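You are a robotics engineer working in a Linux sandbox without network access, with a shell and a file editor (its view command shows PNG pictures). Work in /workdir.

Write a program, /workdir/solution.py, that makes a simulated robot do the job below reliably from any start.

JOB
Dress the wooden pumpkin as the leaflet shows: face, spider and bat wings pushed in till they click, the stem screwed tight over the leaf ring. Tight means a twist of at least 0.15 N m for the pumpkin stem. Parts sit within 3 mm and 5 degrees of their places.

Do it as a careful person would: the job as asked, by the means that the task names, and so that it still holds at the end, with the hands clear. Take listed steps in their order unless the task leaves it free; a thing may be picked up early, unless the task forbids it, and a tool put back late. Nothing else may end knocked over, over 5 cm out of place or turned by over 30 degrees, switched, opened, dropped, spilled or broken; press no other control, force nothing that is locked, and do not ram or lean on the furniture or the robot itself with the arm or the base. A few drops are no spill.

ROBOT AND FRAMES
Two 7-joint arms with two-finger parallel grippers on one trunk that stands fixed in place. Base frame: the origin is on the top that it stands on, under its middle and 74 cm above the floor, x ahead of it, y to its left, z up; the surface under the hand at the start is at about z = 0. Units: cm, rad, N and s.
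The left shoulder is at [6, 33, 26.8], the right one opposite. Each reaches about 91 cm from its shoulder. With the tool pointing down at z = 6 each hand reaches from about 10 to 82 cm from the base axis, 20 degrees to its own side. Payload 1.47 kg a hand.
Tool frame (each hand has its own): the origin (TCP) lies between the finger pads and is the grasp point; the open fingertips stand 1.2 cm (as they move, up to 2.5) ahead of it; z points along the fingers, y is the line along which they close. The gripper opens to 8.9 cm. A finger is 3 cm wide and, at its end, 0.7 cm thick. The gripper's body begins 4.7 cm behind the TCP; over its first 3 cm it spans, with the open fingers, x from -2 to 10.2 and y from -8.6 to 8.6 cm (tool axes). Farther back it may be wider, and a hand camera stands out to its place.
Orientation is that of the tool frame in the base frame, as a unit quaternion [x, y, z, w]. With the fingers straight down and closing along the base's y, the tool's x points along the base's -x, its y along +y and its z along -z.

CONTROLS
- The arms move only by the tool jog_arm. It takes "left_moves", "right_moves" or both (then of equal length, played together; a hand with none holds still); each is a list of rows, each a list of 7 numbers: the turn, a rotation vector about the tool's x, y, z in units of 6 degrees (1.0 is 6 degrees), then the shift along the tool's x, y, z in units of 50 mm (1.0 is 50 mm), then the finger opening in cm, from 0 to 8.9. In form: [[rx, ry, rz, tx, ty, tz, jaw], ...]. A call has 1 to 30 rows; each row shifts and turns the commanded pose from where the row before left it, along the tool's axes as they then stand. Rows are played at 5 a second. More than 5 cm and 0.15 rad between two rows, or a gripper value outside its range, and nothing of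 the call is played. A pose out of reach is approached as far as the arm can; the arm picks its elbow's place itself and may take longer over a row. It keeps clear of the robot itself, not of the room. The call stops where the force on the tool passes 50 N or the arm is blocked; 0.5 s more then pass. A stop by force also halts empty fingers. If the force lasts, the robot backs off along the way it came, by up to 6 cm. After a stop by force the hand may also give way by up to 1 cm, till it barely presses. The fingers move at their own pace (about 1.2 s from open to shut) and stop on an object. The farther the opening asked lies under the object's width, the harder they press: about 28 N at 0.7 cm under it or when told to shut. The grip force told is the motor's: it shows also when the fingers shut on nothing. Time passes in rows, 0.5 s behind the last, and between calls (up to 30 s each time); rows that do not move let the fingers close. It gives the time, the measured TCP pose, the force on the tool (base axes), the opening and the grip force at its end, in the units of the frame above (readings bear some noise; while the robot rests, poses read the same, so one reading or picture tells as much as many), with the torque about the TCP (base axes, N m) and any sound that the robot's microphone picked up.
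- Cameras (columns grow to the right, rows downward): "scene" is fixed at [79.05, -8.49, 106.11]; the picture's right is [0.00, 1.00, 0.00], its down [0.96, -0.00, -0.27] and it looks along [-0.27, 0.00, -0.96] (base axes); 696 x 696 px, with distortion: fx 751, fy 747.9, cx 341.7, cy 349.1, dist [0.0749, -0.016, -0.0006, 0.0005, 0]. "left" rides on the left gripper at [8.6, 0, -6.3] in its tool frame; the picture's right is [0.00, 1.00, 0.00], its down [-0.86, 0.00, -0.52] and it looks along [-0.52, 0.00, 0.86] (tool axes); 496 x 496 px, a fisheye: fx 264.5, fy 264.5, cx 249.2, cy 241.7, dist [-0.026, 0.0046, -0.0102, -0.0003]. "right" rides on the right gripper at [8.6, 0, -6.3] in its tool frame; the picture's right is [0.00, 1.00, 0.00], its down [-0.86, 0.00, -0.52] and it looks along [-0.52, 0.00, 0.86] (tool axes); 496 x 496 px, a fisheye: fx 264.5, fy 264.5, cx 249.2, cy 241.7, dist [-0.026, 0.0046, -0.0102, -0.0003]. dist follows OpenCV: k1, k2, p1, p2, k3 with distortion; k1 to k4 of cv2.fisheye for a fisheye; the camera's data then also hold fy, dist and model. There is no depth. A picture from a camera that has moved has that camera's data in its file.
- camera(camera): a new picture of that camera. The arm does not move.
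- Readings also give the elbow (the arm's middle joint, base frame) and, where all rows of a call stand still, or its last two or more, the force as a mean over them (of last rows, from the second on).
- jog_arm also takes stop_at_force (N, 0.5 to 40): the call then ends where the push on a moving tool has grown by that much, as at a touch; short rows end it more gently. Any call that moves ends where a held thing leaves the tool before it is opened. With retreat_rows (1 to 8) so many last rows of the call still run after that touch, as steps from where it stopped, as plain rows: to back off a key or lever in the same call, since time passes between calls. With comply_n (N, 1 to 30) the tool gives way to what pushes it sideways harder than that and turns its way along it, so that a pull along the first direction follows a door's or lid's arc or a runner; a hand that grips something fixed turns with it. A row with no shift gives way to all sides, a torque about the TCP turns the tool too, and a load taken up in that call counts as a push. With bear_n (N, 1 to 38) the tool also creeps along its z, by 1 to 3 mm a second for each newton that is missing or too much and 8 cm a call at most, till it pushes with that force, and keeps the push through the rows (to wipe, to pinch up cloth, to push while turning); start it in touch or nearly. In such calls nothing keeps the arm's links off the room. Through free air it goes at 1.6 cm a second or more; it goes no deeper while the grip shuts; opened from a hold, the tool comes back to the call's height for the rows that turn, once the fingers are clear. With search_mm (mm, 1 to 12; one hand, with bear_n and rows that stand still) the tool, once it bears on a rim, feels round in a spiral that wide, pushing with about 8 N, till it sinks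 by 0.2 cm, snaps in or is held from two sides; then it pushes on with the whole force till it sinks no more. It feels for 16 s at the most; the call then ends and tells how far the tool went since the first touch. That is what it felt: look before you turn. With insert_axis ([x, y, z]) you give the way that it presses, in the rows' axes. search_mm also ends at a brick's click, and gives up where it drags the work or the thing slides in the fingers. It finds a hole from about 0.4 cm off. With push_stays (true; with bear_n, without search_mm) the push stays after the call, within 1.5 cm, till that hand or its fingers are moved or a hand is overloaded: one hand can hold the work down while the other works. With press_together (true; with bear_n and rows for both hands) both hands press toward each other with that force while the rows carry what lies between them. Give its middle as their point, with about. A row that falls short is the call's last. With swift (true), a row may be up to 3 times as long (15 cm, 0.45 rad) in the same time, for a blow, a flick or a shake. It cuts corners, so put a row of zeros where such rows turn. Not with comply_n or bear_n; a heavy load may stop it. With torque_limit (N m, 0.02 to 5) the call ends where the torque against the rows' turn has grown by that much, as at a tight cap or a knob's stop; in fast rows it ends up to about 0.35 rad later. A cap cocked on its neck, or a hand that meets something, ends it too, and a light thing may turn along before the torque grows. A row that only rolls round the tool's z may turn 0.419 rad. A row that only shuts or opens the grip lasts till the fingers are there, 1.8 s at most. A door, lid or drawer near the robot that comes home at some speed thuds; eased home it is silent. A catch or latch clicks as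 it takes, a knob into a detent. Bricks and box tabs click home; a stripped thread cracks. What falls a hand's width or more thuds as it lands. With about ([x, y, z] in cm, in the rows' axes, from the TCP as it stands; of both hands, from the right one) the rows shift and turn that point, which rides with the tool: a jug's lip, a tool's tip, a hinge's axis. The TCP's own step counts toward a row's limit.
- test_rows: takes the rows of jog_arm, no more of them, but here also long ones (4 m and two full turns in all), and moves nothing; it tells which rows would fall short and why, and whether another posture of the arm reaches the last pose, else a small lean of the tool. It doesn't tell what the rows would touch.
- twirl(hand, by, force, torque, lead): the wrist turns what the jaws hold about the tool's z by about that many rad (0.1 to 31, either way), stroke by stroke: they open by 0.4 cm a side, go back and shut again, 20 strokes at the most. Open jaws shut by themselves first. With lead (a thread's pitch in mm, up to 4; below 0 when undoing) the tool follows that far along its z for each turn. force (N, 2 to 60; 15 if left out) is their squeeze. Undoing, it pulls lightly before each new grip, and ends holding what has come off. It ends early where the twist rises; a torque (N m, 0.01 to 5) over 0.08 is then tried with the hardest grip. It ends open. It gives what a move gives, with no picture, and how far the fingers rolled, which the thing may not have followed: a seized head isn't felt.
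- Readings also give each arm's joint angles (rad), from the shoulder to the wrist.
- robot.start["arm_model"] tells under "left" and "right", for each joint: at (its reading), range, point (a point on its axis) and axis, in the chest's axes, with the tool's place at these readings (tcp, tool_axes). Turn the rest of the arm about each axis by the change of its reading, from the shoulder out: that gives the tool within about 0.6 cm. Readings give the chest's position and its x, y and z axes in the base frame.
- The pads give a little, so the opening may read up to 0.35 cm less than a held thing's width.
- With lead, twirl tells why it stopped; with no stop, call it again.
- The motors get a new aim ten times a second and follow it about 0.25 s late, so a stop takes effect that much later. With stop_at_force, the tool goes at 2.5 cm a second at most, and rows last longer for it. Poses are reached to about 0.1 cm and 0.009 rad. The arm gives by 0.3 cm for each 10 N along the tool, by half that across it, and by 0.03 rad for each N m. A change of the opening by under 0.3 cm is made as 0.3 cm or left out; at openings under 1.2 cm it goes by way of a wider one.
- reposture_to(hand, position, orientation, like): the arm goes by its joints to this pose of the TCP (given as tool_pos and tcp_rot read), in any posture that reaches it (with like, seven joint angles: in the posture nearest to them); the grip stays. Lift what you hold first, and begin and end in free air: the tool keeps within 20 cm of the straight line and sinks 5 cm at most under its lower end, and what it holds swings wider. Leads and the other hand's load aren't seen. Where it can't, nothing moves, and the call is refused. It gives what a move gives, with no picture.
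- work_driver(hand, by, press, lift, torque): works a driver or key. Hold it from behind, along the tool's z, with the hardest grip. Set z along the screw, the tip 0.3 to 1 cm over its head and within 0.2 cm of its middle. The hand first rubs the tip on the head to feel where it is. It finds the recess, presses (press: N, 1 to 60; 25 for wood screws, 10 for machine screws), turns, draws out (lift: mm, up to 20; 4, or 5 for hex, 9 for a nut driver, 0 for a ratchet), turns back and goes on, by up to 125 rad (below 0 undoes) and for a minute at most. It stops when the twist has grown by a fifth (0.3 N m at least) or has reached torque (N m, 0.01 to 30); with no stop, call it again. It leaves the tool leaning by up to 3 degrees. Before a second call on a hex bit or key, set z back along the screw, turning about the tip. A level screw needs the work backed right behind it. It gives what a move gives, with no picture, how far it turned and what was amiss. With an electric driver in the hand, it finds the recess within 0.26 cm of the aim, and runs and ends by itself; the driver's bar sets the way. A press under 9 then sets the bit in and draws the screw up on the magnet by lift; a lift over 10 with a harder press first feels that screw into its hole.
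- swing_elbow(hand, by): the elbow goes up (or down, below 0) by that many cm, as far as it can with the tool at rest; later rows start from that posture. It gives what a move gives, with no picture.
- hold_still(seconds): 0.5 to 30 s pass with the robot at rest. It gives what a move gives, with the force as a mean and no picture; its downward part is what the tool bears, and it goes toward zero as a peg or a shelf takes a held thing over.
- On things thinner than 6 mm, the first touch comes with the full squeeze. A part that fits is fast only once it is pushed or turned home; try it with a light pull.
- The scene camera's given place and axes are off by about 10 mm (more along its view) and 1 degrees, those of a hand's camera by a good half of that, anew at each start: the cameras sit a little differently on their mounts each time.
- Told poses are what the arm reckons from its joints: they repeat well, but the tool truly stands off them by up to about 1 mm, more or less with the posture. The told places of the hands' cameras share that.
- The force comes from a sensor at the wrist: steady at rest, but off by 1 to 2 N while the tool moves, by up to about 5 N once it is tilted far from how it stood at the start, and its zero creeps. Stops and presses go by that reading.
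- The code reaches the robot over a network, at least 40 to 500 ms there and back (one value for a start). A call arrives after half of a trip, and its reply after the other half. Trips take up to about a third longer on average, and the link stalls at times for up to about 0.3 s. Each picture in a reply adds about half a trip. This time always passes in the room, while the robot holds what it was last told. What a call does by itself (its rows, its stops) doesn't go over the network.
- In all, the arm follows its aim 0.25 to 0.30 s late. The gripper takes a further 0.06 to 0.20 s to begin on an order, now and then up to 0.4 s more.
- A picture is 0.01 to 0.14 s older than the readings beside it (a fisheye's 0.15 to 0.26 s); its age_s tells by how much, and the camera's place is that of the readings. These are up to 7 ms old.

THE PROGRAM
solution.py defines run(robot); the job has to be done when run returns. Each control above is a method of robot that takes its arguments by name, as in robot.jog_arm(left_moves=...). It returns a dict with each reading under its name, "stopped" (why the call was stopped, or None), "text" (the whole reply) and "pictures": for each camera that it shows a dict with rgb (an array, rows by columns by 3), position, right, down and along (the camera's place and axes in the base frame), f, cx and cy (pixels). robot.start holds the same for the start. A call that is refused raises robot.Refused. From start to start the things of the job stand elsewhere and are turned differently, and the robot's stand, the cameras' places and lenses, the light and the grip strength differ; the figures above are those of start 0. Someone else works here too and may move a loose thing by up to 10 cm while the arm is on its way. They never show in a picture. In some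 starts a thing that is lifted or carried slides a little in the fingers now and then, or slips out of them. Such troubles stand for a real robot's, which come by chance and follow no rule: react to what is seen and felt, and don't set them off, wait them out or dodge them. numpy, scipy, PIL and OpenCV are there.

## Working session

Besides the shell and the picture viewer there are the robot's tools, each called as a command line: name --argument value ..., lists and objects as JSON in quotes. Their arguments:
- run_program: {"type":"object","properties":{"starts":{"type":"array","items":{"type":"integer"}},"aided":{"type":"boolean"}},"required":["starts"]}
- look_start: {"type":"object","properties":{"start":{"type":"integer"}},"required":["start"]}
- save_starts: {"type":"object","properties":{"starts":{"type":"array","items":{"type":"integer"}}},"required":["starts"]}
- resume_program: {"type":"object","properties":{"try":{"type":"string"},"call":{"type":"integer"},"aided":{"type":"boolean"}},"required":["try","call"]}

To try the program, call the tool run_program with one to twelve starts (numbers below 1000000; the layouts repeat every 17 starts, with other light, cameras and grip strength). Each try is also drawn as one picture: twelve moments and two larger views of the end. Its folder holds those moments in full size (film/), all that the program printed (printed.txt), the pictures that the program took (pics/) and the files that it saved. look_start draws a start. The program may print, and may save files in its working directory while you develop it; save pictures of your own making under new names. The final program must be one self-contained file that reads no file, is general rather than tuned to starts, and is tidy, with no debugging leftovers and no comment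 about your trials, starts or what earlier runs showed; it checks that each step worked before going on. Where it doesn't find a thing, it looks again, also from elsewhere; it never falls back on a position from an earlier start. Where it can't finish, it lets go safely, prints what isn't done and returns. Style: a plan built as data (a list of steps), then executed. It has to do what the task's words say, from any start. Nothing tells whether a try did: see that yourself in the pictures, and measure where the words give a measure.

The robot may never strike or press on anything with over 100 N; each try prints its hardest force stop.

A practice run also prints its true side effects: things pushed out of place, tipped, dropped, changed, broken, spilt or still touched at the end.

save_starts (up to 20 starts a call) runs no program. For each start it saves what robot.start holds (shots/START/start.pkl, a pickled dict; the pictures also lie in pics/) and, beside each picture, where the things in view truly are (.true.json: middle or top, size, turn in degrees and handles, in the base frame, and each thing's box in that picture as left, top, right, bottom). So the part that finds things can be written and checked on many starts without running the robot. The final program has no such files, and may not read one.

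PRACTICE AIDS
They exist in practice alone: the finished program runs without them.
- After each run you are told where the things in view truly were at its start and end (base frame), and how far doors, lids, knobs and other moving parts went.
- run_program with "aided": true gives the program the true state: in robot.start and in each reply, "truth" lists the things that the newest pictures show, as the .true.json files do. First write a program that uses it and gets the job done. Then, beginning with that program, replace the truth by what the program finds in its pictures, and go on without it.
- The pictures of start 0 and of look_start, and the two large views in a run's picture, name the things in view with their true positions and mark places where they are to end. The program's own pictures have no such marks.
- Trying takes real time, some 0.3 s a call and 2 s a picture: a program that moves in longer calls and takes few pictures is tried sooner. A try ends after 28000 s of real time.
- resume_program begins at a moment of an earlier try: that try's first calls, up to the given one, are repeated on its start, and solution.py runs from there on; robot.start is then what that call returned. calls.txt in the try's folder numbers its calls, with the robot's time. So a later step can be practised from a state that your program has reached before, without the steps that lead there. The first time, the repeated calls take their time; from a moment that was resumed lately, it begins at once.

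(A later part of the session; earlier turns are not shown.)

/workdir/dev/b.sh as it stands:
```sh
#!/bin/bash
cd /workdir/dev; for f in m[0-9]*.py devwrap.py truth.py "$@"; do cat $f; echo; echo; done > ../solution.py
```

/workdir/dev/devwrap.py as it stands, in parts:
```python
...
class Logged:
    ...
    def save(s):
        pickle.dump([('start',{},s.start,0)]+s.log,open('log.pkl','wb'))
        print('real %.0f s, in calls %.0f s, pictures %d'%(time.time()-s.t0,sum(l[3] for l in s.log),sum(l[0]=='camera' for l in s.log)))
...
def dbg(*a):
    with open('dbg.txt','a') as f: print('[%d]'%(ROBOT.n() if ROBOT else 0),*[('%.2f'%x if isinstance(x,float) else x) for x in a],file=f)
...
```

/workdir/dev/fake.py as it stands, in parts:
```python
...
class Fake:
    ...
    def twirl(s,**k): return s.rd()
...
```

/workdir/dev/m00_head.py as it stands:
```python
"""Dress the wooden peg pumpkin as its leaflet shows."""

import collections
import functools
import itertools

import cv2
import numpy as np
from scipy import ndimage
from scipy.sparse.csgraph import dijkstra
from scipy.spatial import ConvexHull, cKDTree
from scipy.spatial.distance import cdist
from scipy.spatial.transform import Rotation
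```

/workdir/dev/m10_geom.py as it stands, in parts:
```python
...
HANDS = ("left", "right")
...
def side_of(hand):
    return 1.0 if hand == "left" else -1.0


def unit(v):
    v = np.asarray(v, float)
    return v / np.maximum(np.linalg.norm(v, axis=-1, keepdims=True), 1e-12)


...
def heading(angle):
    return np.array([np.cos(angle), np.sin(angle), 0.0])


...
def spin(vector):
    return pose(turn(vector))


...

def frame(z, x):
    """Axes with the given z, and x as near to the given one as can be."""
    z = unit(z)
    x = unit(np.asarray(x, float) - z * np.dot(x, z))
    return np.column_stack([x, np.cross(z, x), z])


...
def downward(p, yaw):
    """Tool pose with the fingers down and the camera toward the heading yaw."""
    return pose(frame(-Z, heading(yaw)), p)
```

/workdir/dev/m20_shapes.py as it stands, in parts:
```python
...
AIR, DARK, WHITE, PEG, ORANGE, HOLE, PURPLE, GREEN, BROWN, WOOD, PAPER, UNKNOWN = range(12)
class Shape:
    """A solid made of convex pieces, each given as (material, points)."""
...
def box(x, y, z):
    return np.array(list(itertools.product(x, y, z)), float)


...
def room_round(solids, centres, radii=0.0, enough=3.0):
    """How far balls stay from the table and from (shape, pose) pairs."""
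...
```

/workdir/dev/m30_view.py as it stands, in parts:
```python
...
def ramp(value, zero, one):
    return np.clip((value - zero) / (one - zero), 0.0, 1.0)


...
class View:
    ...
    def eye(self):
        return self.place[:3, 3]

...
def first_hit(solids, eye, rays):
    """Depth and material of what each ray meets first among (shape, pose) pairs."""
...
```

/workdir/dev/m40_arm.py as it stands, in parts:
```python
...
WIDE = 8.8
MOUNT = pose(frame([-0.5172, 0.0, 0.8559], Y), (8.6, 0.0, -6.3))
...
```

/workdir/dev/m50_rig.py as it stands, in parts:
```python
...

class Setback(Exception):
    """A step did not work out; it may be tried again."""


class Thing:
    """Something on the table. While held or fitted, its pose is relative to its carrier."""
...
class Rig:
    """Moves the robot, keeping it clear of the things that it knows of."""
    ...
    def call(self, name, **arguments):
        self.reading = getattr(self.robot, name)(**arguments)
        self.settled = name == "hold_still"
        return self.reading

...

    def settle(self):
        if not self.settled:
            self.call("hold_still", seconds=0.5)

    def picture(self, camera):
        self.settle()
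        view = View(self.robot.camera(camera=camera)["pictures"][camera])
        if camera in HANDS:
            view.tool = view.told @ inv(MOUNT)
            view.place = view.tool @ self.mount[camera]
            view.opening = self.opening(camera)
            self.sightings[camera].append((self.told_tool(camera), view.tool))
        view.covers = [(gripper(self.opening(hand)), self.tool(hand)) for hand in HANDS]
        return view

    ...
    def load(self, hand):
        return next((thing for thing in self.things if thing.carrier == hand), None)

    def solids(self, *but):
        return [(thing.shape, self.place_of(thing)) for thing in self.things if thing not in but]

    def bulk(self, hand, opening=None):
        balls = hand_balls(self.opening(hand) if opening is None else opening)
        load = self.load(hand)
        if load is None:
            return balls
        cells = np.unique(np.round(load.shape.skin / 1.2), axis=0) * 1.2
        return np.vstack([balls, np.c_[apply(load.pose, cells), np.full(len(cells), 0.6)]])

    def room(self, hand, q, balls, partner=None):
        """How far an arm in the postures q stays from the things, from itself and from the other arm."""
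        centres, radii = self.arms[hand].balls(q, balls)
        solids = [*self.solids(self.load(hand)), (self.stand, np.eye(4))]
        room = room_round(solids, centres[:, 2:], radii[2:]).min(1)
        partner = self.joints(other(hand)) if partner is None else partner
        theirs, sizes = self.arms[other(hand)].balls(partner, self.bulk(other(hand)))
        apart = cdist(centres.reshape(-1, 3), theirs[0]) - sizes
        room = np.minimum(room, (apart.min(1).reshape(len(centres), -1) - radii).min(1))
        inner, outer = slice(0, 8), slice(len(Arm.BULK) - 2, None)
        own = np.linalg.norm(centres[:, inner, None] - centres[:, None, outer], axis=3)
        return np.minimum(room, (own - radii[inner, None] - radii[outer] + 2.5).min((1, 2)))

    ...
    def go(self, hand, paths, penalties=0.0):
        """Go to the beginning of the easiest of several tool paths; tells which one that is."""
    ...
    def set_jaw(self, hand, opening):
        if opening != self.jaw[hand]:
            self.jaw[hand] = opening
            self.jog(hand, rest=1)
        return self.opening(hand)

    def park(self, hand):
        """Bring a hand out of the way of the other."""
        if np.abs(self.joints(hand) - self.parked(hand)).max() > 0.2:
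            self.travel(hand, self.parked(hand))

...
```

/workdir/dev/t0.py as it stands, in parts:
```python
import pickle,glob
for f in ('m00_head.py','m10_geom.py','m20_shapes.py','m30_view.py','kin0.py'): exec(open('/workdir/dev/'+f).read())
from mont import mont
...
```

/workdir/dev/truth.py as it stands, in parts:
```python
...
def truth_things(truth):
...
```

```bash
cd /workdir && cat runs/017*/dbg.txt
```

```text
[1] TRUE wooden pumpkin [57.5, 8.8, 7.1] -19.00 0 [0.0, 14.2] {}
[1] TRUE pumpkin stem [57.5, 8.8, 15.0] 99.00 0 [13.2, 16.8] {}
[7]  right t 236.5 [54.91  1.25  9.07] F [0.64 3.49 2.84] M [-39.  10.  -2.] w 1.80 27.80 
[9]     rel 118.00 -19.00 [57.5, 8.8, 15.0] tool -122.3 [-0.02, 0.01, 0.0] [-0.01  0.1  -0.42] 3.88 [0.88 4.2  4.12]
[10]    <twirl> fingers rolled: 2.531 | strokes: 3 | stopped: the twist at the wrist rose to the torque asked for
[10]  left t 263.7 [57.5   8.63 17.34] F [ 0.18 -0.14 -0.33] M [0. 6. 0.] w 3.88 0.10 the twist at the wrist rose to the torque asked for
[10] ['stopped', 'text', 'clock', 'left_tool_pos', 'left_tcp_rot', 'left_contact_force', 'left_mean force', 'left_moment']
[12]     rel -8.00 -21.00 [57.6, 8.7, 14.9] tool -51.9 [0.02, 0.05, 0.01] [ 0.22 -0.21 -0.35] 3.88 [0.25 4.38 4.67]
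[15]     rel -8.00 -21.00 [57.6, 8.7, 14.9] tool -51.9 [0.0, 0.03, -0.1] [ 0.09 -0.31 -0.15] 2.40 [0.21 4.46 4.57]
[18]     rel -8.00 -20.00 [57.6, 8.7, 14.9] tool -49.8 [-0.06, 0.1, -0.24] [-0.82  0.1   0.17] 2.40 [1.48 4.4  4.08]
[21]     rel -7.00 -19.00 [57.6, 8.7, 14.9] tool -47.5 [0.04, 0.05, -0.18] [-2.73 -0.12  0.49] 2.40 [3.21 3.93 3.63]
[24]     rel 10.00 -20.00 [57.6, 8.6, 14.9] tool -44.4 [-0.02, 0.08, -0.02] [-1.82 -1.29  0.57] 2.56 [2.98 3.6  3.82]
[27]     rel 13.00 -20.00 [57.6, 8.6, 14.9] tool -41.8 [-0.01, 0.02, -0.02] [-2.58 -1.31  0.17] 2.56 [3.1  3.5  3.82]
[30]     rel 15.00 -20.00 [57.6, 8.7, 14.9] tool -39.2 [0.02, 0.05, -0.03] [-2.42 -1.53 -0.28] 2.56 [3.01 3.46 3.83]
[33]     rel 18.00 -20.00 [57.6, 8.7, 14.9] tool -36.5 [0.04, 0.0, 0.03] [-2.8  -1.48 -0.03] 2.56 [2.78 3.8  4.03]
[36]     rel 21.00 -21.00 [57.6, 8.7, 14.9] tool -33.8 [0.03, 0.0, 0.02] [-2.9  -1.45 -0.07] 2.56 [2.45 3.86 4.1 ]
[39]     rel 24.00 -21.00 [57.6, 8.7, 14.9] tool -31.2 [0.03, 0.05, 0.0] [-2.46 -1.43 -0.04] 2.56 [2.28 3.91 4.11]
[42]     rel 26.00 -21.00 [57.6, 8.7, 14.9] tool -28.8 [0.0, 0.03, 0.0] [-2.45 -1.35 -0.41] 2.56 [2.25 3.97 4.09]
[45]     rel 28.00 -21.00 [57.6, 8.7, 14.9] tool -26.1 [0.09, 0.02, 0.01] [-2.69 -1.79 -0.24] 2.56 [2.24 4.02 4.08]
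[48]     rel 31.00 -21.00 [57.6, 8.7, 14.9] tool -23.6 [0.1, -0.04, 0.02] [-2.92 -1.72  0.04] 2.52 [2.23 4.07 4.06]
[51]     rel 33.00 -21.00 [57.6, 8.7, 14.9] tool -20.9 [-0.03, 0.09, -0.01] [-2.68 -1.51  0.17] 2.52 [2.17 4.12 4.05]
[54]     rel 35.00 -21.00 [57.6, 8.7, 14.9] tool -18.2 [0.01, -0.01, -0.02] [-2.91 -1.61 -0.28] 2.52 [2.06 4.21 4.09]
[57]     rel 38.00 -21.00 [57.6, 8.7, 14.9] tool -15.8 [0.07, 0.0, 0.02] [-2.72 -1.65 -0.19] 2.52 [2.08 4.2  4.14]
[60]     rel 34.00 -21.00 [57.6, 8.7, 14.9] tool -19.2 [0.04, 0.02, 0.02] [-2.45 -1.72 -0.36] 2.52 [2.   4.22 4.15]
[63]     rel 30.00 -21.00 [57.6, 8.7, 14.9] tool -22.8 [0.04, -0.02, 0.03] [-2.69 -1.76 -0.24] 2.52 [1.98 4.21 4.15]
[66]     rel 27.00 -21.00 [57.6, 8.7, 14.9] tool -25.9 [0.01, 0.05, 0.02] [-2.42 -1.29 -0.22] 2.52 [1.98 4.23 4.14]
[69]     rel 24.00 -21.00 [57.6, 8.7, 14.9] tool -29.5 [0.06, -0.01, 0.03] [-2.76 -1.35 -0.25] 2.52 [2.02 4.24 4.16]
[72]     rel 20.00 -21.00 [57.6, 8.7, 14.9] tool -32.9 [0.0, 0.01, 0.02] [-2.73 -1.31  0.1 ] 2.52 [1.99 4.26 4.15]
[75]     rel 17.00 -21.00 [57.6, 8.7, 14.9] tool -36.5 [-0.01, -0.02, 0.02] [-2.84 -1.48 -0.05] 2.52 [1.92 4.31 4.17]
[78]     rel 13.00 -21.00 [57.6, 8.7, 14.9] tool -39.9 [0.05, 0.02, 0.01] [-0.3  -0.57 -0.16] 2.52 [1.82 4.29 4.19]
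[81]     rel 10.00 -21.00 [57.6, 8.7, 14.9] tool -43.3 [0.0, -0.01, 0.0] [ 0.05  0.24 -0.12] 2.52 [1.8  4.27 4.14]
[84]     rel 6.00 -21.00 [57.6, 8.7, 14.9] tool -46.7 [0.01, 0.06, 0.01] [ 0.35 -0.07 -0.23] 2.52 [1.76 4.25 4.15]
[87]     rel 3.00 -21.00 [57.6, 8.7, 14.9] tool -50.4 [0.01, 0.01, 0.01] [ 0.36 -0.03 -0.21] 2.52 [1.77 4.3  4.12]
[90]     rel -1.00 -21.00 [57.6, 8.7, 14.9] tool -53.7 [0.0, 0.06, 0.0] [ 0.68  0.22 -0.32] 2.52 [1.64 4.18 4.26]
[93]     rel -4.00 -21.00 [57.6, 8.6, 14.9] tool -56.9 [-0.02, 0.1, 0.1] [ 1.03  0.08 -0.01] 2.52 [1.06 4.03 4.4 ]
[96]     rel -6.00 -22.00 [57.6, 8.6, 14.9] tool -60.1 [0.02, 0.06, 0.22] [ 1.14 -0.75 -0.18] 2.52 [0.36 3.64 4.85]
[99]     rel -7.00 -22.00 [57.7, 8.6, 14.9] tool -63.5 [-0.04, 0.04, 0.27] [ 0.09 -0.1  -0.01] 2.56 [-0.04  3.55  4.97]
[102]     rel -8.00 -22.00 [57.7, 8.6, 14.9] tool -67.0 [0.01, 0.01, 0.24] [0.03 1.25 0.09] 2.56 [-0.38  3.33  5.24]
[105]     rel -7.00 -23.00 [57.7, 8.6, 14.9] tool -70.4 [-0.02, -0.02, 0.24] [ 0.17  1.55 -0.09] 2.60 [-0.75  3.12  5.35]
[108]     rel -7.00 -23.00 [57.7, 8.5, 14.9] tool -74.1 [-0.01, -0.03, 0.28] [ 1.44  1.75 -0.43] 2.60 [-1.49  2.5   5.57]
[111]     rel -7.00 -23.00 [57.7, 8.5, 14.9] tool -77.6 [-0.03, 0.13, 0.17] [ 0.11  1.91 -0.19] 2.60 [-1.09  2.61  5.58]
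[114]     rel -7.00 -23.00 [57.7, 8.5, 14.9] tool -81.0 [0.03, -0.03, 0.16] [ 1.29  1.48 -0.36] 2.56 [-1.15  2.45  5.53]
[117]     rel -8.00 -22.00 [57.6, 8.5, 14.9] tool -84.5 [0.0, 0.11, 0.12] [ 1.42  0.69 -0.17] 2.56 [-1.06  3.12  4.78]
[120]     rel -8.00 -22.00 [57.6, 8.5, 14.9] tool -87.9 [0.09, -0.02, 0.06] [ 0.84  1.58 -0.17] 2.52 [-0.77  3.16  4.63]
[123]     rel -7.00 -22.00 [57.6, 8.5, 14.9] tool -91.5 [0.01, 0.02, 0.03] [ 1.94  0.92 -0.24] 2.48 [-0.89  3.04  4.64]
[126]     rel -7.00 -22.00 [57.6, 8.6, 14.9] tool -94.9 [-0.01, 0.18, 0.03] [ 1.61  0.25 -0.42] 2.44 [-0.56  3.36  4.41]
[129]     rel -8.00 -22.00 [57.6, 8.5, 14.9] tool -97.7 [-0.06, -0.05, 0.24] [ 2.25  0.36 -0.24] 2.40 [-1.31  3.16  4.75]
[132]     rel -8.00 -23.00 [57.6, 8.5, 14.9] tool -101.2 [-0.05, 0.06, 0.36] [ 3.04  0.39 -0.14] 2.44 [-2.6   2.64  5.32]
[135]     rel -9.00 -23.00 [57.6, 8.5, 14.9] tool -104.4 [-0.01, 0.0, 0.4] [ 2.99  0.29 -0.57] 2.48 [-3.23  2.32  5.67]
```

```bash
cd /workdir/dev
python - <<'E'
s=open('m50_rig.py').read()
s=s.replace('''        self.settled = name == "hold_still"
''','''        self.settled = False
''')
s=s.replace('''    def settle(self):
        if not self.settled:
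            self.call("hold_still", seconds=0.5)

    def picture(self, camera):
        self.settle()
''','''    def picture(self, camera):
        if not self.settled:
            time.sleep(PICTURE_AGE)
            self.settled = True
''')
s=s.replace('''

class Setback(''','''
PICTURE_AGE = 0.35


class Setback(''')
s=s.replace('''    def room(self, hand, q, balls''','''    def hand_room(self, hand, tools):
        """How far a hand and its load would stay from the things, at each of the tool poses."""
        balls = self.bulk(hand)
        return room_round(self.solids(self.load(hand)), carry(tools, balls[:, :3]), balls[:, 3]).min(-1)

    def room(self, hand, q, balls''')
open('m50_rig.py','w').write(s)
s=open('m10_geom.py').read()
s=s.replace('''def frame(z, x):''','''def carry(poses, points):
    """The points as placed by each of many poses."""
    poses = np.asarray(poses)
    return points @ np.swapaxes(poses[..., :3, :3], -1, -2) + poses[..., None, :3, 3]


def frame(z, x):''')
open('m10_geom.py','w').write(s)
s=open('m00_head.py').read().replace('import itertools\n','import itertools\nimport time\n'); open('m00_head.py','w').write(s)
E
cat > e14.py <<'E'
SURVEY=[((52,34,24),0,0,WIDE),((50,24,20),130,-25,WIDE),((48,12,27),20,-10,WIDE),((47,20,20),-70,-25,WIDE)]
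def look(rig,hand,point,earlier):
    tools=np.array([downward(point+heading(a)*out+Z*up,a) for a in np.radians(np.arange(0,360,30)) for up in (8,11,15,19) for out in (0,4)])
    eyes=(tools@MOUNT)[:,:3,3]; to=unit(eyes-point); far=np.linalg.norm(eyes-point,axis=1)
    free=(rig.hand_room(hand,tools)>1.5)&(first_hit([s for s in rig.solids() if s[0].radius>6],point,to)[0]>far)
    pen=0.08*far+sum(3*ramp(to@unit(v.eye-point),0.65,1) for v in earlier)
    best=[i for i in np.argsort(pen) if free[i]][:20]
    rig.go(hand,tools[best,None],pen[best]); return rig.picture(hand)
def run(robot):
    global ROBOT
    ROBOT=robot=Logged(robot); rig=Rig(robot); T={}
    try:
        rig.things=[Thing('unknown',Shape([(UNKNOWN,box((10,28),(-34,34),(0,27))),(UNKNOWN,box((10,80),(-70,70),(0,14.5)))],2),np.eye(4))]
        for h in HANDS: rig.park(h)
        rig.picture('scene')
        for h in HANDS:
            s=side_of(h)
            for (x,y,z),yaw,lean,w in SURVEY:
                rig.go(h,[[downward((x,s*y,z),s*np.radians(yaw))@spin(-Y*np.radians(lean))]])
                rig.picture(h); T.update({(t['name'],tuple(t['centre'])):t for t in robot.truth})
            rig.park(h)
        rig.things=truth_things(T.values())
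        for h in HANDS:
            rig.set_jaw(h,4.0)
            for t in T.values():
                if t['name'].split()[-1] in ('nose','mouth','eye','spider') and t['centre'][1]*side_of(h)>0:
                    V=[]
                    for i in range(2):
                        try: V.append(look(rig,h,np.array(t['centre']),V))
                        except Setback as e: dbg(t['name'],e)
            if h=='left': rig.park(h)
    except Exception: dbg(traceback.format_exc())
    finally: robot.save()
E
./b.sh e14.py; for i in 0 4 8 10; do python fake.py $i; done
```

```text
real 7 s, in calls 0 s, pictures 17
[34] pumpkin nose the right hand has no room
[34] pumpkin nose the right hand has no room

real 7 s, in calls 0 s, pictures 17
[22] pumpkin mouth the left hand has no room
[22] pumpkin mouth the left hand has no room

real 8 s, in calls 0 s, pictures 19

real 9 s, in calls 0 s, pictures 19
```

```bash
cd /workdir/dev && sed -i 's/radius>6\],point,to)/radius>6],point+.3*Z,to)/' e14.py && ./b.sh e14.py; for i in 0 4; do python fake.py $i; done
```

```text
real 9 s, in calls 0 s, pictures 19

real 9 s, in calls 0 s, pictures 19
```

run_program --starts '[17,18,19,20,21,22]' --aided true

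```text
start 17: the program ran to its end; ended at 92 s after 47 calls; force stops 0; side effects: none; picture: runs/018_start17/film.png
truly, at the start (base frame, cm): wooden pumpkin middle [52.5, -3.6, 7.1], turned 76.0 degrees; pumpkin leaf ring middle [53.0, 18.5, 2.7], turned 90.0 degrees; pumpkin nose middle [57.7, -32.1, 2.1], turned 92.0 degrees; pumpkin mouth middle [29.8, 20.8, 1.2], turned 87.0 degrees; pumpkin eye middle [36.6, -24.4, 1.1], turned 163.0 degrees; pumpkin eye middle [65.3, 12.0, 1.5], turned 118.0 degrees; pumpkin stem middle [44.5, 18.5, 4.0], turned 90.0 degrees; toy spider middle [54.3, -45.3, 1.3], turned 65.0 degrees; bat wing middle [44.3, -32.6, 4.9], turned 92.0 degrees; bat wing middle [43.1, 28.5, 4.9], turned 90.0 degrees; left pumpkin parts board middle [51.6, -27.8, 1.1], turned 92.0 degrees; pumpkin leaflet middle [23.3, -4.8, 13.3], turned 90.0 degrees
truly, at the end (base frame, cm): wooden pumpkin middle [52.5, -3.6, 7.1], turned 76.0 degrees; pumpkin leaf ring middle [53.0, 18.5, 2.7], turned 90.0 degrees; pumpkin nose middle [57.7, -32.1, 2.1], turned 92.0 degrees; pumpkin mouth middle [29.8, 20.8, 1.2], turned 87.0 degrees; pumpkin eye middle [36.6, -24.4, 1.1], turned 163.0 degrees; pumpkin eye middle [65.3, 12.0, 1.5], turned 118.0 degrees; pumpkin stem middle [44.5, 18.5, 4.0], turned 90.0 degrees; toy spider middle [54.3, -45.3, 1.3], turned 65.0 degrees; bat wing middle [44.3, -32.6, 4.9], turned 92.0 degrees; bat wing middle [43.1, 28.5, 4.9], turned 90.0 degrees; left pumpkin parts board middle [51.6, -27.8, 1.1], turned 92.0 degrees; orange t-shirt middle [33.3, 49.2, 3.3], its own corners (two of the hem, then the upper outer ends) [[38.8, 52.3, 0.6], [37.7, 45.7, 0.6], [35.2, 40.8, 0.8], [30.5, 51.6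, 0.5]], the middle of its top edge [33.3, 43.0, 3.1], 21% lying open; small laundry bin middle [34.5, 48.5, 3.8], turned 90.0 degrees; right pumpkin parts board middle [52.0, 23.0, 1.1], turned 90.0 degrees
real 81 s, in calls 72 s, pictures 19

start 18: the program ran to its end; ended at 78 s after 44 calls; force stops 0; side effects: none; picture: runs/018_start18/film.png
truly, at the start (base frame, cm): wooden pumpkin middle [48.6, -0.7, 7.1], turned 98.0 degrees; pumpkin leaf ring middle [53.0, 23.5, 2.7], turned 90.0 degrees; pumpkin nose middle [67.2, -23.6, 0.9], turned -122.0 degrees; pumpkin mouth middle [65.8, 38.9, 1.2], turned -176.0 degrees; pumpkin eye middle [60.6, -33.5, 1.1], turned 22.0 degrees; pumpkin eye middle [47.2, 16.3, 1.1], turned -134.0 degrees; pumpkin stem middle [44.5, 23.5, 4.0], turned 90.0 degrees; toy spider middle [42.7, -34.0, 1.3], turned 52.0 degrees; bat wing middle [44.6, -26.5, 4.9], turned 90.0 degrees; bat wing middle [43.1, 33.5, 4.9], turned 90.0 degrees; pumpkin leaflet middle [24.4, -3.5, 13.3], turned 90.0 degrees; left pumpkin parts board middle [52.0, -22.0, 1.1], turned 90.0 degrees; right pumpkin parts board middle [52.0, 28.0, 1.1], turned 90.0 degrees
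truly, at the end (base frame, cm): wooden pumpkin middle [48.6, -0.7, 7.1], turned 98.0 degrees; pumpkin leaf ring middle [53.0, 23.5, 2.7], turned 90.0 degrees; pumpkin nose middle [67.2, -23.6, 0.9], turned -122.0 degrees; pumpkin mouth middle [65.8, 38.9, 1.2], turned -176.0 degrees; pumpkin eye middle [60.6, -33.5, 1.1], turned 22.0 degrees; pumpkin eye middle [47.2, 16.3, 1.1], turned -134.0 degrees; pumpkin stem middle [44.5, 23.5, 4.0], turned 90.0 degrees; toy spider middle [42.7, -34.0, 1.3], turned 52.0 degrees; bat wing middle [44.6, -26.5, 4.9], turned 90.0 degrees; bat wing middle [43.1, 33.5, 4.9], turned 90.0 degrees; left pumpkin parts board middle [52.0, -22.0, 1.1], turned 90.0 degrees; right pumpkin parts board middle [52.0, 28.0, 1.1], turned 90.0 degrees; orange t-shirt middle [33.3, 54.2, 3.3], its own corners (two of the hem, then the upper outer ends) [[38.8, 57.3, 0.6], [37.7, 50.7, 0.6], [35.2, 45.8, 0.8], [30.5, 56.6, 0.5]], the middle of its top edge [33.3, 48.0, 3.1], 21% lying open; small laundry bin middle [34.5, 53.5, 3.8], turned 90.0 degrees; pumpkin leaflet middle [24.4, -3.5, 13.3], turned 90.0 degrees
real 72 s, in calls 63 s, pictures 19

start 19: the program ran to its end; ended at 76 s after 44 calls; force stops 0; side effects: none; picture: runs/018_start19/film.png
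truly, at the start (base frame, cm): wooden pumpkin middle [57.4, 7.3, 7.1], turned 110.0 degrees; pumpkin leaf ring middle [53.0, 28.5, 2.7], turned 90.0 degrees; pumpkin nose middle [58.0, -21.5, 2.1], turned 90.0 degrees; pumpkin mouth middle [60.5, 28.5, 2.1], turned 90.0 degrees; pumpkin eye middle [60.0, -12.5, 2.1], turned 90.0 degrees; pumpkin eye middle [32.0, 30.4, 1.5], turned 26.0 degrees; pumpkin stem middle [44.5, 28.5, 4.0], turned 90.0 degrees; toy spider middle [67.7, -10.4, 1.3], turned 103.0 degrees; bat wing middle [44.6, -21.5, 4.9], turned 90.0 degrees; bat wing middle [43.1, 38.5, 4.9], turned 90.0 degrees; left pumpkin parts board middle [52.0, -17.0, 1.1], turned 90.0 degrees; pumpkin leaflet middle [23.3, 0.7, 13.3], turned 83.0 degrees; right pumpkin parts board middle [52.0, 33.0, 1.1], turned 90.0 degrees
truly, at the end (base frame, cm): wooden pumpkin middle [57.4, 7.3, 7.1], turned 110.0 degrees; pumpkin leaf ring middle [53.0, 28.5, 2.7], turned 90.0 degrees; pumpkin nose middle [58.0, -21.5, 2.1], turned 90.0 degrees; pumpkin mouth middle [60.5, 28.5, 2.1], turned 90.0 degrees; pumpkin eye middle [60.0, -12.5, 2.1], turned 90.0 degrees; pumpkin eye middle [32.0, 30.4, 1.5], turned 26.0 degrees; pumpkin stem middle [44.5, 28.5, 4.0], turned 90.0 degrees; toy spider middle [67.7, -10.4, 1.3], turned 103.0 degrees; bat wing middle [44.6, -21.5, 4.9], turned 90.0 degrees; bat wing middle [43.1, 38.5, 4.9], turned 90.0 degrees; left pumpkin parts board middle [52.0, -17.0, 1.1], turned 90.0 degrees; right pumpkin parts board middle [52.0, 33.0, 1.1], turned 90.0 degrees; orange t-shirt middle [33.3, 59.2, 3.3], its own corners (two of the hem, then the upper outer ends) [[38.8, 62.3, 0.6], [37.7, 55.7, 0.6], [35.2, 50.8, 0.8], [30.5, 61.6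, 0.5]], the middle of its top edge [33.3, 53.0, 3.1], 21% lying open; small laundry bin middle [34.5, 58.5, 3.8], turned 90.0 degrees; pumpkin leaflet middle [23.3, 0.7, 13.3], turned 83.0 degrees
real 72 s, in calls 64 s, pictures 19

start 20: the program ran to its end; ended at 79 s after 45 calls; force stops 0; side effects: none; picture: runs/018_start20/film.png
truly, at the start (base frame, cm): wooden pumpkin middle [53.9, 1.4, 7.1], turned -172.0 degrees; pumpkin leaf ring middle [53.0, 18.5, 2.7], turned 90.0 degrees; pumpkin nose middle [66.5, -32.0, 0.9], turned -13.0 degrees; pumpkin mouth middle [60.5, 18.5, 2.1], turned 90.0 degrees; pumpkin eye middle [57.2, -15.6, 1.5], turned 116.0 degrees; pumpkin eye middle [49.1, 39.3, 1.5], turned 135.0 degrees; pumpkin stem middle [44.5, 18.5, 4.0], turned 90.0 degrees; toy spider middle [59.0, -27.1, 2.4], turned 102.0 degrees; bat wing middle [43.9, -36.3, 4.9], turned 91.0 degrees; bat wing middle [43.1, 28.5, 4.9], turned 90.0 degrees; pumpkin leaflet middle [22.6, 3.9, 13.3], turned 85.0 degrees; left pumpkin parts board middle [51.2, -31.7, 1.1], turned 91.0 degrees; right pumpkin parts board middle [52.0, 23.0, 1.1], turned 90.0 degrees
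truly, at the end (base frame, cm): wooden pumpkin middle [53.9, 1.4, 7.1], turned -172.0 degrees; pumpkin leaf ring middle [53.0, 18.5, 2.7], turned 90.0 degrees; pumpkin nose middle [66.5, -32.0, 0.9], turned -13.0 degrees; pumpkin mouth middle [60.5, 18.5, 2.1], turned 90.0 degrees; pumpkin eye middle [57.2, -15.6, 1.5], turned 116.0 degrees; pumpkin eye middle [49.1, 39.3, 1.5], turned 135.0 degrees; pumpkin stem middle [44.5, 18.5, 4.0], turned 90.0 degrees; toy spider middle [59.0, -27.1, 2.4], turned 102.0 degrees; bat wing middle [43.9, -36.3, 4.9], turned 91.0 degrees; bat wing middle [43.1, 28.5, 4.9], turned 90.0 degrees; left pumpkin parts board middle [51.2, -31.7, 1.1], turned 91.0 degrees; orange t-shirt middle [33.3, 49.2, 3.3], its own corners (two of the hem, then the upper outer ends) [[38.8, 52.3, 0.6], [37.7, 45.7, 0.6], [35.2, 40.8, 0.8], [30.5, 51.6, 0.5]], the middle of its top edge [33.3, 43.0, 3.1], 21% lying open; small laundry bin middle [34.5, 48.5, 3.8], turned 90.0 degrees; right pumpkin parts board middle [52.0, 23.0, 1.1], turned 90.0 degrees; pumpkin leaflet middle [22.6, 3.9, 13.3], turned 85.0 degrees
real 73 s, in calls 65 s, pictures 19

start 21: the program ran to its end; ended at 83 s after 45 calls; force stops 0; side effects: none; picture: runs/018_start21/film.png
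truly, at the start (base frame, cm): wooden pumpkin middle [46.8, 10.3, 7.1], turned -93.0 degrees; pumpkin leaf ring middle [53.7, 29.7, 2.7], turned 93.0 degrees; pumpkin nose middle [66.5, -28.6, 0.9], turned -17.0 degrees; pumpkin mouth middle [61.2, 30.1, 2.1], turned 93.0 degrees; pumpkin eye middle [64.0, -6.1, 1.5], turned -115.0 degrees; pumpkin eye middle [33.8, 28.0, 1.5], turned -172.0 degrees; pumpkin stem middle [45.3, 29.2, 4.0], turned 93.0 degrees; toy spider middle [53.2, -4.4, 1.3], turned -50.0 degrees; bat wing middle [44.2, -24.4, 4.9], turned 91.0 degrees; bat wing middle [43.3, 39.1, 4.9], turned 93.0 degrees; left pumpkin parts board middle [51.5, -19.8, 1.1], turned 91.0 degrees; pumpkin leaflet middle [23.3, 1.7, 13.3], turned 83.0 degrees; right pumpkin parts board middle [52.5, 34.1, 1.1], turned 93.0 degrees
truly, at the end (base frame, cm): wooden pumpkin middle [46.8, 10.3, 7.1], turned -93.0 degrees; pumpkin leaf ring middle [53.7, 29.7, 2.7], turned 93.0 degrees; pumpkin nose middle [66.5, -28.6, 0.9], turned -17.0 degrees; pumpkin mouth middle [61.2, 30.1, 2.1], turned 93.0 degrees; pumpkin eye middle [64.0, -6.1, 1.5], turned -115.0 degrees; pumpkin eye middle [33.8, 28.0, 1.5], turned -172.0 degrees; pumpkin stem middle [45.3, 29.2, 4.0], turned 93.0 degrees; toy spider middle [53.2, -4.4, 1.3], turned -50.0 degrees; bat wing middle [44.2, -24.4, 4.9], turned 91.0 degrees; bat wing middle [43.3, 39.1, 4.9], turned 93.0 degrees; left pumpkin parts board middle [51.5, -19.8, 1.1], turned 91.0 degrees; pumpkin leaflet middle [23.3, 1.7, 13.3], turned 83.0 degrees; right pumpkin parts board middle [52.5, 34.1, 1.1], turned 93.0 degrees; orange t-shirt middle [33.3, 59.2, 3.3], its own corners (two of the hem, then the upper outer ends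) [[38.8, 62.3, 0.6], [37.7, 55.7, 0.6], [35.2, 50.8, 0.8], [30.5, 61.6, 0.5]], the middle of its top edge [33.3, 53.0, 3.1], 21% lying open; small laundry bin middle [34.5, 58.5, 3.8], turned 90.0 degrees
real 76 s, in calls 67 s, pictures 19

start 22: the program ran to its end; ended at 78 s after 44 calls; force stops 0; side effects: none; picture: runs/018_start22/film.png
truly, at the start (base frame, cm): wooden pumpkin middle [55.5, 6.4, 7.1], turned 43.0 degrees; pumpkin leaf ring middle [50.9, 26.0, 2.7], turned 88.0 degrees; pumpkin nose middle [37.9, -6.8, 0.9], turned 145.0 degrees; pumpkin mouth middle [58.4, 25.8, 2.1], turned 88.0 degrees; pumpkin eye middle [62.2, -29.5, 1.4], turned -7.0 degrees; pumpkin eye middle [57.7, 35.9, 2.1], turned 88.0 degrees; pumpkin stem middle [42.4, 26.3, 4.0], turned 88.0 degrees; toy spider middle [51.0, -12.5, 2.4], turned 90.0 degrees; bat wing middle [44.6, -21.5, 4.9], turned 90.0 degrees; bat wing middle [41.3, 36.3, 4.9], turned 88.0 degrees; pumpkin leaflet middle [20.9, -0.2, 13.3], turned 80.0 degrees; left pumpkin parts board middle [52.0, -17.0, 1.1], turned 90.0 degrees; right pumpkin parts board middle [50.1, 30.6, 1.1], turned 88.0 degrees
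truly, at the end (base frame, cm): wooden pumpkin middle [55.5, 6.4, 7.1], turned 43.0 degrees; pumpkin leaf ring middle [50.9, 26.0, 2.7], turned 88.0 degrees; pumpkin nose middle [37.9, -6.8, 0.9], turned 145.0 degrees; pumpkin mouth middle [58.4, 25.8, 2.1], turned 88.0 degrees; pumpkin eye middle [62.2, -29.5, 1.4], turned -7.0 degrees; pumpkin eye middle [57.7, 35.9, 2.1], turned 88.0 degrees; pumpkin stem middle [42.4, 26.3, 4.0], turned 88.0 degrees; toy spider middle [51.0, -12.5, 2.4], turned 90.0 degrees; bat wing middle [44.6, -21.5, 4.9], turned 90.0 degrees; bat wing middle [41.3, 36.3, 4.9], turned 88.0 degrees; left pumpkin parts board middle [52.0, -17.0, 1.1], turned 90.0 degrees; right pumpkin parts board middle [50.1, 30.6, 1.1], turned 88.0 degrees; pumpkin leaflet middle [20.9, -0.2, 13.3], turned 80.0 degrees; orange t-shirt middle [33.3, 59.2, 3.3], its own corners (two of the hem, then the upper outer ends) [[38.8, 62.3, 0.6], [37.7, 55.7, 0.6], [35.2, 50.8, 0.8], [30.5, 61.6, 0.5]], the middle of its top edge [33.3, 53.0, 3.1], 21% lying open; small laundry bin middle [34.5, 58.5, 3.8], turned 90.0 degrees
real 72 s, in calls 64 s, pictures 19
```

```bash
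cd /workdir; tail runs/0{18,19,20,21,22,23}*/dbg.txt
```

```text
tail: cannot open 'runs/018*/dbg.txt' for reading: No such file or directory
tail: cannot open 'runs/019*/dbg.txt' for reading: No such file or directory
tail: cannot open 'runs/020*/dbg.txt' for reading: No such file or directory
tail: cannot open 'runs/021*/dbg.txt' for reading: No such file or directory
tail: cannot open 'runs/022*/dbg.txt' for reading: No such file or directory
tail: cannot open 'runs/023*/dbg.txt' for reading: No such file or directory
```

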